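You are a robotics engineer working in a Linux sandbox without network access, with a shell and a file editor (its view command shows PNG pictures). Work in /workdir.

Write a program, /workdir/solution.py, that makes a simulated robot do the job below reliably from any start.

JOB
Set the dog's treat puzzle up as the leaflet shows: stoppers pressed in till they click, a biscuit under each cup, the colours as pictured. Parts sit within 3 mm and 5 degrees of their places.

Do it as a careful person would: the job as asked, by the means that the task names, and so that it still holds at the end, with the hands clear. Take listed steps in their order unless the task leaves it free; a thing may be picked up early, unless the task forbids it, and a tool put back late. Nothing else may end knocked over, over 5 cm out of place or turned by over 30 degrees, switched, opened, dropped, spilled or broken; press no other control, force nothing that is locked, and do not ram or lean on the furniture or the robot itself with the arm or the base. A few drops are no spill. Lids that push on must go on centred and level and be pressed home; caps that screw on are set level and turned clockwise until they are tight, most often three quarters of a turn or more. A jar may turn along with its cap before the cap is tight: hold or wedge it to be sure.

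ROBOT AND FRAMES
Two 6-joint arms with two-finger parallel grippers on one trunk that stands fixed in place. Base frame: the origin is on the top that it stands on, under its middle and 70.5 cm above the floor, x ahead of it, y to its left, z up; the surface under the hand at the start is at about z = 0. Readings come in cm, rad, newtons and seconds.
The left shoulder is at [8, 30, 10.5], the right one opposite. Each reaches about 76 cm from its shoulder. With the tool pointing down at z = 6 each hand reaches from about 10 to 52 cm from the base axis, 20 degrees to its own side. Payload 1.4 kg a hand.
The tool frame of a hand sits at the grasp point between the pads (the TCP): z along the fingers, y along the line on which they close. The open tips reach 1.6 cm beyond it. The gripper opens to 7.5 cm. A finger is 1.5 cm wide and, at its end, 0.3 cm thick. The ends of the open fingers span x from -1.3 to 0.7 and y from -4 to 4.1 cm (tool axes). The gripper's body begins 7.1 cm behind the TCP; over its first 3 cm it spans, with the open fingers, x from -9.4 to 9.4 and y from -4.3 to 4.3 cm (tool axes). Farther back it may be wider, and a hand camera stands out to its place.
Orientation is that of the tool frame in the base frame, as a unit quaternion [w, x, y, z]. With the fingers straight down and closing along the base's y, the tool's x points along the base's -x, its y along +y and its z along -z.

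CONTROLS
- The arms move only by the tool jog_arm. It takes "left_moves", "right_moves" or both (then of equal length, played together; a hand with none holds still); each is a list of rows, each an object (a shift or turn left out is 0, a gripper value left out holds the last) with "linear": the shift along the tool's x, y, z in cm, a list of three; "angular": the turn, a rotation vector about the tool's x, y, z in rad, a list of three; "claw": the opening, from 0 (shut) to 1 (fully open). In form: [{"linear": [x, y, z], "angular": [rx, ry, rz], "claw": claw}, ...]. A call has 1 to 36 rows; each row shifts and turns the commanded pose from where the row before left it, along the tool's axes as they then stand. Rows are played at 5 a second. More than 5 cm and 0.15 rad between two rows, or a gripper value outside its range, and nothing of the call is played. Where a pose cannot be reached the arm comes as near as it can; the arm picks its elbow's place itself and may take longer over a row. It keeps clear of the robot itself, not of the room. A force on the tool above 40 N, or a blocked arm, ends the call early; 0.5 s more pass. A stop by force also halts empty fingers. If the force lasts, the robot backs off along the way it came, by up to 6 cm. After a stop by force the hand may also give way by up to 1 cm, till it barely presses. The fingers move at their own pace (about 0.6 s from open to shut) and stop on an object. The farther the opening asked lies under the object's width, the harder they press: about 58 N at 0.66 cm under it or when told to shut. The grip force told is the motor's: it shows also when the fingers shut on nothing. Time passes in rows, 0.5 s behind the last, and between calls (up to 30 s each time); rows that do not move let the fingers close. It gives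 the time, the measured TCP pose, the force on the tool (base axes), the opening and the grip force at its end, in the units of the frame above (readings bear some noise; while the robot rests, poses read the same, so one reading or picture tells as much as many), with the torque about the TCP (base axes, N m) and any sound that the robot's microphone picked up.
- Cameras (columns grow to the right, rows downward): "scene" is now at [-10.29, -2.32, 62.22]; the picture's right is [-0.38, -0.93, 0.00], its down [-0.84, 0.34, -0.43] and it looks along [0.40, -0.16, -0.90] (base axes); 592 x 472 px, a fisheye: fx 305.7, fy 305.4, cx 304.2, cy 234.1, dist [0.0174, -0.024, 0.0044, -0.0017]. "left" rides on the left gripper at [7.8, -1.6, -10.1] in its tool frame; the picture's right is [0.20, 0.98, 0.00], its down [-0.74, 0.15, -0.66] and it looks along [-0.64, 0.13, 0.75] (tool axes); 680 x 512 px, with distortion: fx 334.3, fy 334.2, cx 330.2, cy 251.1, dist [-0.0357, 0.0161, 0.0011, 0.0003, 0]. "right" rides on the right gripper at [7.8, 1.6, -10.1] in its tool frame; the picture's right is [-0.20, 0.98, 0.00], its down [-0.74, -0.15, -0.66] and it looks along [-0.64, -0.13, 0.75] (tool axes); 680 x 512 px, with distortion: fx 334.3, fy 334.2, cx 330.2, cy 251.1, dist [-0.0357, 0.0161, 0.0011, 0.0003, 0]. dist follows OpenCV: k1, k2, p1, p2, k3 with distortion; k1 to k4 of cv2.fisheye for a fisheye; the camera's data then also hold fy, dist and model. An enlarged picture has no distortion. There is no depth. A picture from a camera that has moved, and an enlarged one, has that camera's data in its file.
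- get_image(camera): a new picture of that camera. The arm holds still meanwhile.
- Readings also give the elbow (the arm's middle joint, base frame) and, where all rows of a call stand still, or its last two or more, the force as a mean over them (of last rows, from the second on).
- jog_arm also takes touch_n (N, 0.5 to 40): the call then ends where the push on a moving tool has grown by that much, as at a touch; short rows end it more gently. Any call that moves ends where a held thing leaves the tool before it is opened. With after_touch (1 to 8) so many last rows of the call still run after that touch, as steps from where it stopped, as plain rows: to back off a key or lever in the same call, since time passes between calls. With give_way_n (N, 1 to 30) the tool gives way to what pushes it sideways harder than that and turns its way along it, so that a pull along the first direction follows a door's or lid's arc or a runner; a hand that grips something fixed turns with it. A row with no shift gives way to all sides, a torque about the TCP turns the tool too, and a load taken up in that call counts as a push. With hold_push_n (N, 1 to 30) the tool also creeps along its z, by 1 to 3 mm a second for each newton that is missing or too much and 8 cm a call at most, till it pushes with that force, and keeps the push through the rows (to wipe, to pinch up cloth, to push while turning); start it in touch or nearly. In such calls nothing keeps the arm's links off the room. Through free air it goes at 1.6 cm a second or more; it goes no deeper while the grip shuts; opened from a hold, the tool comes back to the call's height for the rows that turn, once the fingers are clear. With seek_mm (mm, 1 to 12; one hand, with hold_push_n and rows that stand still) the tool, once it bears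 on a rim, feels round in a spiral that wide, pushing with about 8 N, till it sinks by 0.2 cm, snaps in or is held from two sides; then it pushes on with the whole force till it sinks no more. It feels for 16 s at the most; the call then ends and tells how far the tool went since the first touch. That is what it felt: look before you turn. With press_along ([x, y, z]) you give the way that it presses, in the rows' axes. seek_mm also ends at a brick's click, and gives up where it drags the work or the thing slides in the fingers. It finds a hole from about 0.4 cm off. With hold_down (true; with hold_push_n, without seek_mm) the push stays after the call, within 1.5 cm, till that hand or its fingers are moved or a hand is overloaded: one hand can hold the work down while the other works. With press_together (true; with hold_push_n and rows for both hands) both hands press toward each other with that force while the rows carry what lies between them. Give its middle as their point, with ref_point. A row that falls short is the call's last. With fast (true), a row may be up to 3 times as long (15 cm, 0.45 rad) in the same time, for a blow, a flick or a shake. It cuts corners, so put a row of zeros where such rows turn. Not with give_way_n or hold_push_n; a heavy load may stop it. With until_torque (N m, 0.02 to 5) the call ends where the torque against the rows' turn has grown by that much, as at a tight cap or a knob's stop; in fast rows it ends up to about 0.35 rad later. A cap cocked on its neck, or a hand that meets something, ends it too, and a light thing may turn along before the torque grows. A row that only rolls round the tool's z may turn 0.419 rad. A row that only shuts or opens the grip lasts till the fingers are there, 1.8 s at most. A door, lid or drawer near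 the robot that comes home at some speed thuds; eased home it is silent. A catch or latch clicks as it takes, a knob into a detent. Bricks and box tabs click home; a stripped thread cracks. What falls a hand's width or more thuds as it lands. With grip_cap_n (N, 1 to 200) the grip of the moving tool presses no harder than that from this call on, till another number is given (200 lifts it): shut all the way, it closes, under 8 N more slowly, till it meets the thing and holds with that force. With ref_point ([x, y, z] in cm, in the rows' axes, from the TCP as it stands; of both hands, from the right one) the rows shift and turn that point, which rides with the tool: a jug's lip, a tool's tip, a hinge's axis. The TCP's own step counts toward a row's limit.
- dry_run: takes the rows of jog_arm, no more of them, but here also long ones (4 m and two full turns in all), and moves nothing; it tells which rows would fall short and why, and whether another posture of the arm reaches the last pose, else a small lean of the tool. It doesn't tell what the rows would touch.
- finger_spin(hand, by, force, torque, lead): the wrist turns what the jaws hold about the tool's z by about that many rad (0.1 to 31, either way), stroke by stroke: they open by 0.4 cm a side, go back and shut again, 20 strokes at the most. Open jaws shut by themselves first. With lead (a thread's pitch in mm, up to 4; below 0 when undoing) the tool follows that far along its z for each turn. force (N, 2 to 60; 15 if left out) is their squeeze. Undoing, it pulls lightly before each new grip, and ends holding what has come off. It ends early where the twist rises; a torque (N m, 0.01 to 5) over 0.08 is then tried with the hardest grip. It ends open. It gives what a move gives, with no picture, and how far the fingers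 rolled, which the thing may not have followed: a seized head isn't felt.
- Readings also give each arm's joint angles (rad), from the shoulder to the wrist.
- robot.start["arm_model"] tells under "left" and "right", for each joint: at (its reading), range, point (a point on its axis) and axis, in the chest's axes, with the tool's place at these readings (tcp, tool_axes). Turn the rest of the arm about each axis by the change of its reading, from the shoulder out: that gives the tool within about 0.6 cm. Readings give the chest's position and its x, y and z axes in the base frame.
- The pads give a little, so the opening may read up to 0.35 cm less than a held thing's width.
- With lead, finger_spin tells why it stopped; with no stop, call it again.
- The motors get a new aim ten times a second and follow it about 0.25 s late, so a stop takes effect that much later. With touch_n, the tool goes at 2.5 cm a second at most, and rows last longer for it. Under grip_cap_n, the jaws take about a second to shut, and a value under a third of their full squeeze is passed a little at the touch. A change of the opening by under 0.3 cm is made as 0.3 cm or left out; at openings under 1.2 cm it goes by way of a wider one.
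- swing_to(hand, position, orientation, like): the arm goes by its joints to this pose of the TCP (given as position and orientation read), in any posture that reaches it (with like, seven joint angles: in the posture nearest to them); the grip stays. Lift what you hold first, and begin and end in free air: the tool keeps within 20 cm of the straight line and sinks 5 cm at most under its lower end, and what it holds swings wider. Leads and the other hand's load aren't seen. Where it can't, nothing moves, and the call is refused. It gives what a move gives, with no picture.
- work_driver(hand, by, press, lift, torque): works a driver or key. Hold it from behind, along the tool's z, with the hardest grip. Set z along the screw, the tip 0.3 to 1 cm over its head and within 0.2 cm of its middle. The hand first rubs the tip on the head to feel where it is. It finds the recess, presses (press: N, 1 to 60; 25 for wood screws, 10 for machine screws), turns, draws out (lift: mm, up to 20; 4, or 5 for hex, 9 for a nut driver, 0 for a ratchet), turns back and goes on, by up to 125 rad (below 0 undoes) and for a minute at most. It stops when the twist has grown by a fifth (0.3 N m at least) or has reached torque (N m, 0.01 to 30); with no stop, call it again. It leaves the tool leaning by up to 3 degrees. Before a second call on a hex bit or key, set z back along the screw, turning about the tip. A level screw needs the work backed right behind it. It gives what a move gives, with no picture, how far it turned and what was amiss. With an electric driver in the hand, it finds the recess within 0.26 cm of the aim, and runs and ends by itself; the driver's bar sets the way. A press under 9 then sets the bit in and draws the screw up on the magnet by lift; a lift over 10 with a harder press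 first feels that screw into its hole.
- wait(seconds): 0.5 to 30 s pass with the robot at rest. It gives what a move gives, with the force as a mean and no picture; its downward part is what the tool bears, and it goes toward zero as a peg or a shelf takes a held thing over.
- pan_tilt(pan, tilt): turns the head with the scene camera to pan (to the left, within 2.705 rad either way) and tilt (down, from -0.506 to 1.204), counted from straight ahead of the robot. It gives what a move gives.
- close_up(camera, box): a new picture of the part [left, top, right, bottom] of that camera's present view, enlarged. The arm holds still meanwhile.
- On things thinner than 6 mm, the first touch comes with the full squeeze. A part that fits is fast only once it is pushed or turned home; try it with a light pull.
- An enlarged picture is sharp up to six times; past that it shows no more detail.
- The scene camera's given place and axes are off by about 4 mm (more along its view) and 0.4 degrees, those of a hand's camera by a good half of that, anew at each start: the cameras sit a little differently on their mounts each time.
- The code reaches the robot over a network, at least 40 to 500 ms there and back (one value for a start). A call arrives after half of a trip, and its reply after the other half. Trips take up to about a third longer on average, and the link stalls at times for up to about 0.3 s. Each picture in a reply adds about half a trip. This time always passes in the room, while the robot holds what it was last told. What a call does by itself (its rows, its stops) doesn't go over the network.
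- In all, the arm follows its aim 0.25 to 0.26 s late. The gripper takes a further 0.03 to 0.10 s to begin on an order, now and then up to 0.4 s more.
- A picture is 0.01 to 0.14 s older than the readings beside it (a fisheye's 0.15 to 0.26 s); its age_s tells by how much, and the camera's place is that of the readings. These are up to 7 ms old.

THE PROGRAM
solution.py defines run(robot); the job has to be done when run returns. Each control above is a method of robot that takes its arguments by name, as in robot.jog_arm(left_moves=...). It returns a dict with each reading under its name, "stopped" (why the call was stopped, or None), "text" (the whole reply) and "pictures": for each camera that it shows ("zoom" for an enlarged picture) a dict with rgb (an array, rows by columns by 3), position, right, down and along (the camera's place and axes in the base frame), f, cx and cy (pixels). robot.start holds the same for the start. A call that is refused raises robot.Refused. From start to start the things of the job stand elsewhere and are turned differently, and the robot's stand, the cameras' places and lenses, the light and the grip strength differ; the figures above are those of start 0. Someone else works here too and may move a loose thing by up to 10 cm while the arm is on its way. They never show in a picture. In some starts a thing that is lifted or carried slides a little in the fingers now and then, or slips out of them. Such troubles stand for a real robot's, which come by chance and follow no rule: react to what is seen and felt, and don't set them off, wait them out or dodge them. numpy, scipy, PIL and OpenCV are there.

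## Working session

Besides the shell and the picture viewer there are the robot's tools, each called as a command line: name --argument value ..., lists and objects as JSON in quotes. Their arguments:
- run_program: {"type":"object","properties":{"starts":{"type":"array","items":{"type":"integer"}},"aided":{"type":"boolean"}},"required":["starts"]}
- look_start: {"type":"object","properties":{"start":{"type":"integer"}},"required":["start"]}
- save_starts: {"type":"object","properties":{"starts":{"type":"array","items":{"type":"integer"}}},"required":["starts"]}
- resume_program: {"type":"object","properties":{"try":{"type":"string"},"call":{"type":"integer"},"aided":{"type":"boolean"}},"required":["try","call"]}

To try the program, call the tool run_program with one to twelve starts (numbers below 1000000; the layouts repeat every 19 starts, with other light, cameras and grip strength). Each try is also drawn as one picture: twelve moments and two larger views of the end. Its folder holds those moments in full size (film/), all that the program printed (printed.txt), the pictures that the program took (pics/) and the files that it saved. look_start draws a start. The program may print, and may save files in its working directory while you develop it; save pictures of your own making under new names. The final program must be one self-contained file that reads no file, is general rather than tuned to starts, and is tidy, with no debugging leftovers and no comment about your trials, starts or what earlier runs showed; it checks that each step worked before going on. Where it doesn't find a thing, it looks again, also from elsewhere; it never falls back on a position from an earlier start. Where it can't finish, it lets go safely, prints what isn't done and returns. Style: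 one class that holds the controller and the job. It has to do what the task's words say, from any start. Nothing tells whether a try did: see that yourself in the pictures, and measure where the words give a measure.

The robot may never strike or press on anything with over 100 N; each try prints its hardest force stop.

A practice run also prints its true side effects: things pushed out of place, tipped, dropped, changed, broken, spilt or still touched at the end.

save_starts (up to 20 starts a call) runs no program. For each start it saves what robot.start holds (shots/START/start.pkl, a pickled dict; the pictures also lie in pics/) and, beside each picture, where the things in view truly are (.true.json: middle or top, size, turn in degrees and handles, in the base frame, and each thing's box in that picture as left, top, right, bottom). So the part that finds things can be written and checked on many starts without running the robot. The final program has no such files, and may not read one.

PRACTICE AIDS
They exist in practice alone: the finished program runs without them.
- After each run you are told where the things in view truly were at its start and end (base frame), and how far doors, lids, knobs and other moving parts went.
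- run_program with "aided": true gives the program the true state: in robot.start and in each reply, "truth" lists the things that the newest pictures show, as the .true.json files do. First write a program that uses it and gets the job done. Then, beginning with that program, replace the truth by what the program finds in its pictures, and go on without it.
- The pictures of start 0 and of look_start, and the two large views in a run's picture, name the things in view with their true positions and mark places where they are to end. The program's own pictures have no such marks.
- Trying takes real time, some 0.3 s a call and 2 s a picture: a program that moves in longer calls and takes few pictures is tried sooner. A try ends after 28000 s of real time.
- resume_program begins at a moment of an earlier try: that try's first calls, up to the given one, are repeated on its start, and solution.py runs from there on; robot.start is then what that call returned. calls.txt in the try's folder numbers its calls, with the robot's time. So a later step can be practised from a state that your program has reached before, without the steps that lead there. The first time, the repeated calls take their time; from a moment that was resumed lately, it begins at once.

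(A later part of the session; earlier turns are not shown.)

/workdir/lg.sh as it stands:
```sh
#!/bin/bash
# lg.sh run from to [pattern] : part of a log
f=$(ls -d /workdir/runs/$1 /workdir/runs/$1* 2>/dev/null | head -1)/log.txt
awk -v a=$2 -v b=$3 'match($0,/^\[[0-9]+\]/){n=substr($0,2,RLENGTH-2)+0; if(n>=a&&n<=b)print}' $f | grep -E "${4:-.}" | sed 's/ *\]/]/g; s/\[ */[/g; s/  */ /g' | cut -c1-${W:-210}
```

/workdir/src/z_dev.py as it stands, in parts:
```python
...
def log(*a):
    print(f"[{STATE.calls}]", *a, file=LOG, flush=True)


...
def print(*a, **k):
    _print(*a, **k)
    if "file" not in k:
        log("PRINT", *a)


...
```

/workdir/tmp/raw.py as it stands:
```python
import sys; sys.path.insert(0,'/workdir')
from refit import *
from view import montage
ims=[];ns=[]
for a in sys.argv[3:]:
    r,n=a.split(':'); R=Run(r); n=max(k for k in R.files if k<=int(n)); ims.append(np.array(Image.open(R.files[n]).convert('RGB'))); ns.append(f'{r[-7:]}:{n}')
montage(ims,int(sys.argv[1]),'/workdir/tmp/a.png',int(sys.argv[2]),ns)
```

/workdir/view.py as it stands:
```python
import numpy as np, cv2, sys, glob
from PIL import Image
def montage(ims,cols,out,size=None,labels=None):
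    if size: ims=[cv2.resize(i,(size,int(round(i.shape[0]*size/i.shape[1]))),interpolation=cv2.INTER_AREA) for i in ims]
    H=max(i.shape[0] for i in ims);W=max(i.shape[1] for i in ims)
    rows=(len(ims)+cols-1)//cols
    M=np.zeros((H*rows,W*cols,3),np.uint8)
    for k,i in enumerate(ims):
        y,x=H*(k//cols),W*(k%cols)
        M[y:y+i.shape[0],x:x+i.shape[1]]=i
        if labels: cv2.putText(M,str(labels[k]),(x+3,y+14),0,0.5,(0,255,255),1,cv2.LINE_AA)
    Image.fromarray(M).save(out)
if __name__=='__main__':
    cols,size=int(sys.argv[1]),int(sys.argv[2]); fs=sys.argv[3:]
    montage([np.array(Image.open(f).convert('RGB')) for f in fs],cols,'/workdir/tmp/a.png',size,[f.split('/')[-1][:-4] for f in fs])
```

View /workdir/tmp/a.png

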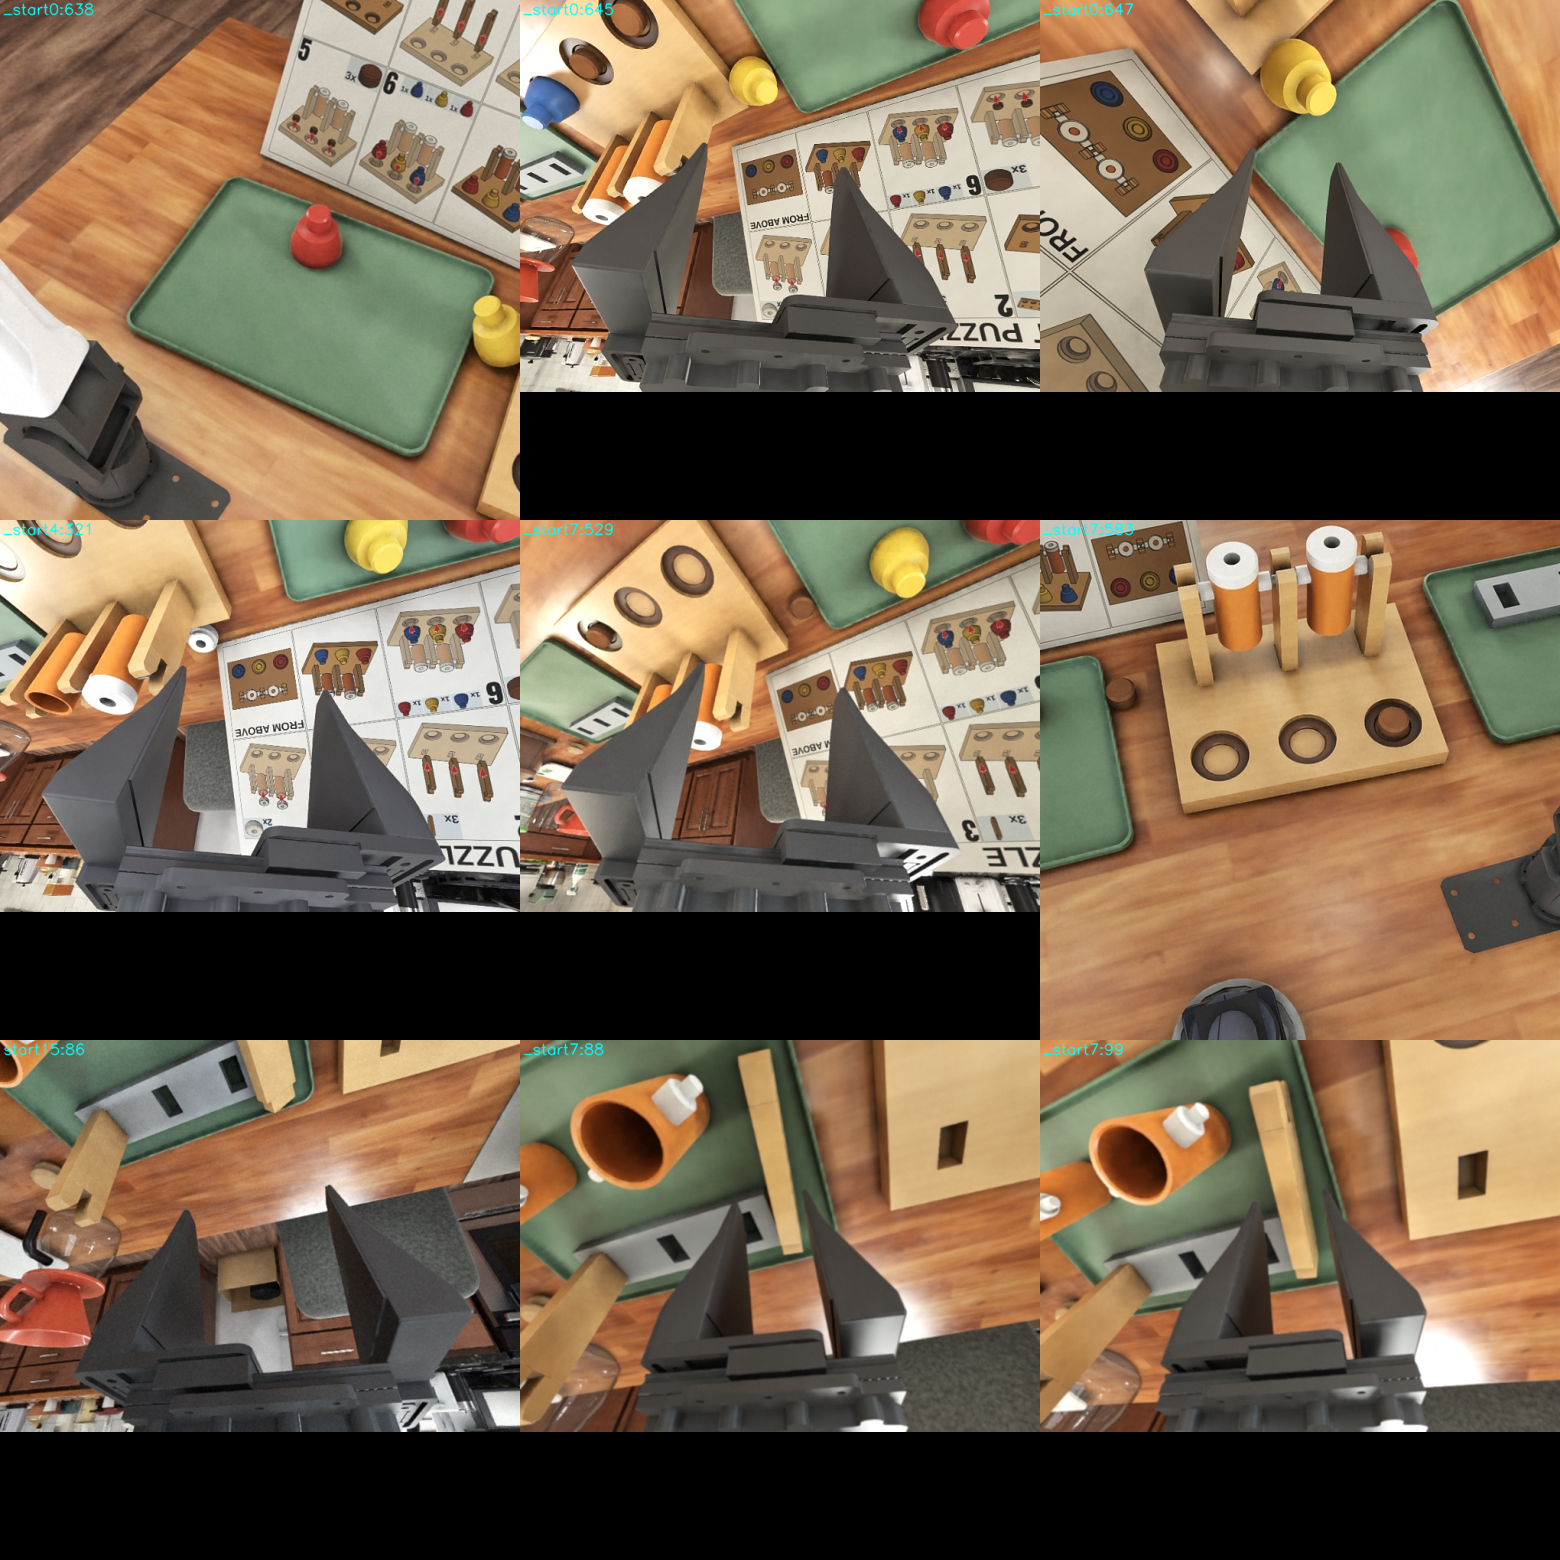

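```bash
cd /workdir && W=150 ./lg.sh 047_start0 164 246 "PRINT|PLAN|KNOWN|SURVEY|STEP"; cat show.py | head -40; for s in 12 8; do python3 - <<E
import pickle,re,numpy as np
L=open('/workdir/runs/046_start$s/log.txt').read().split('STEP ')[1:]
o=[]
for s in L:
    z=[float(m.group(1)) for m in re.finditer(r'P \[[^,]+,[^,]+, ([\d.]+)\] F \[[^]]*\] gap [\d.]+ (?:[3-9]|\d\d)\.\d',s)]
    o.append('%s %.0f'%(s[:3],max(z)))
print(o)
E
done
```

```text
[164] PRINT Setback: the bottle has slipped out of the fingers
[180] SURVEY 107s {'bottle': 1} [(True, array([30.78, 23.85]), 6), (False, array([30.42, -42.93]), 0)]
[205] KNOWN missing {'bottle': 1} trays [(array([30.78, 23.85]), 6), (array([30.42, -42.93]), 0)]
[205] STEP bottle [5. 4.15 13.15] tries 2
[205] PLAN bottle [25.63 -48.7 7.45] right yaw -91 lean 23 0.3s
[232] STEP bottle [5. -4.15 13.15] tries 1
[232] PRINT Setback: no bottle is to be seen where one was expected
[246] SURVEY 68s {} [(True, array([30.78, 23.85]), 6), (False, array([30.42, -42.93]), 0)]
[246] KNOWN missing {} trays [(array([30.78, 23.85]), 6), (array([30.42, -42.93]), 0)]
[246] KNOWN bottle [26.04 -24.64 3.58] axis [-0.94 0.19 0.29]
[246] STEP bottle [5. -4.15 13.15] tries 2
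[246] PLAN DETOUR bottle [23.77 -24.18 4.27] right yaw -11 lean 23 1.1s
"""show.py run cols size n1 n2 ...  : pictures with the fits drawn in"""
import sys,glob,pickle,numpy as np,cv2
from PIL import Image
from view import montage
run=sorted(glob.glob(f'/workdir/runs/{sys.argv[1]}') or glob.glob(f'/workdir/runs/{sys.argv[1]}*'))[-1]
fits,draw,pics=pickle.load(open(run+'/fits.pkl','rb'))
files=dict(zip(pics,sorted((f for f in glob.glob(run+'/pics/*.png') if '/000_' not in f),key=lambda f:int(f.split('/')[-1].split('_')[0]))))
ims=[];ns=[]
args=sys.argv[4:] or sorted(draw)
for a in args:
    n=int(str(a).split(':')[0]); box=[int(x) for x in str(a).split(':')[1].split(',')] if ':' in str(a) else None
    k=files[n]
    im=np.array(Image.open(k).convert('RGB')); sc=1; x0=y0=0
    if box: x0,y0,x1,y1=box; sc=int(sys.argv[3])/(x1-x0); im=cv2.resize(im[y0:y1,x0:x1],None,fx=sc,fy=sc,interpolation=cv2.INTER_CUBIC)
    for px,o,s in draw.get(n,[]):
        if s<float(__import__('os').environ.get('MIN',0)): continue
        for u,kk in zip((px-[x0,y0]+.5)*sc-.5,o):
            if abs(u).max()<3000: cv2.circle(im,(int(round(u[0]*16)),int(round(u[1]*16))),11,((0,255,0) if s>.62 else (255,0,255)) if kk else (0,90,255),-1,cv2.LINE_AA,4)
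    ims.append(im);ns.append(n)
montage(ims,int(sys.argv[2]),'/workdir/tmp/a.png',int(sys.argv[3]),ns)
['upr 21', 'upr 21', 'upr 21', 'bot 28', 'bot 27', 'sto 19', 'sto 21', 'bis 16', 'bis 16', 'bis 13', 'blu 25', 'yel 25', 'red 12']
['upr 21', 'upr 21', 'upr 21', 'bot 28', 'bot 27', 'sto 19', 'sto 21', 'bis 22', 'bis 19', 'bis 13', 'blu 24', 'yel 24', 'red 11']
```

```bash
cd /workdir && python3 tmp/raw.py 4 390 047_start0:175 047_start0:177 047_start0:180 047_start0:246 047_start0:478 047_start0:480 047_start0:497 047_start0:528 047_start4:80 047_start4:85 047_start4:87 047_start4:103; cat tmp/t12.py
```

```text
"""collect on the scatter runs' end views, drawn"""
import os; os.environ['OMP_NUM_THREADS']='1'; os.environ['OPENBLAS_NUM_THREADS']='1'
import sys,time; sys.path.insert(0,'/workdir')
from scene import *
import cv2; cv2.setNumThreads(1)
NAMES={'upright':'puzzle upright','bottle':'treat bottle','stopper':'bottle stopper','biscuit':'dog biscuit'}
def outline(v,kind,T,others=(),size=190):
    s,o,_=C.visible_edges(kind,T,v.T[:3,3]); p=C.carry(T,s[:,:3]); k=C.in_sight(v,p,others); px=C.project(v,p); c=(px.min(0)+px.max(0))/2; h=max(30,0.7*np.ptp(px,axis=0).max()); z=size/(2*h)
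    M=np.array([[z,0,size/2-z*c[0]],[0,z,size/2-z*c[1]]]); im=cv2.warpAffine(v.rgb,M,(size,size),flags=cv2.INTER_AREA)
    for q,oo in list(zip((px@M[:,:2].T+M[:,2])[k],o[k]))[::2]: cv2.circle(im,tuple(np.round(q).astype(int).tolist()),1,(0,255,0) if oo else (0,90,255),-1)
    return im
def scatter(name):
    R=Run(name); rep=pickle.load(open(R.dir+'/replies.pkl','rb')); j=job_at(R,999); views=[n for n in R.pics if n>j.call]; true=[]
    for n,_,_,r in rep:
        for t in r.get('truth',[]) if n in views else []:
            if not any(t['name']==o[0] and np.linalg.norm(np.array(t['centre'])-o[1])<0.5 for o in true): true.append((t['name'],np.array(t['centre'])))
    D=j.board.T@C.inverse(make(int(name.split('start')[1])).board.T); true=[(k,C.carry(D,c)) for k,c in true]
    j.loose=[i for i in j.loose if any(np.linalg.norm(C.carry(i.T,i.kind.middle)-c)<1.3 and k==NAMES.get(i.kind.name,'hiding cup') for k,c in true)]
    return R,j,views,true
if __name__=='__main__':
  out=[]
  for name in sys.argv[2:]:
    R,j,views,true=scatter(name); V=[view_at(R,n) for n in views]; t=time.time()
    for group in [V[:3]]+[[v] for v in V[3:]]:
        if not j.missing(): break
        k=len(j.loose); j.collect(group,True)
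        for i in j.loose[k:]:
            o=j.things(i); v=max(group,key=lambda v:C.clarity(v,i.kind,i.T,o,.3)); m=C.carry(i.T,i.kind.middle)
            d=min([np.linalg.norm(m-c) for kk,c in true if kk==NAMES.get(i.kind.name,'hiding cup')]+[99])
            out.append((outline(v,i.kind,i.T,o),'%s:%d %.2f d%.1f'%(name[9:],views[[x is v for x in V].index(True)],C.clarity(v,i.kind,i.T,o,.3),d)))
    print(name,'missing',dict(j.missing()),'%.0f s'%(time.time()-t),flush=True); pickle.dump(j.loose and [(i.kind.name,i.T,i.fallen) for i in j.loose],open(f'/workdir/tmp/loose_{name}.pkl','wb'))
  pickle.dump(out,open(sys.argv[1],'wb'))
```

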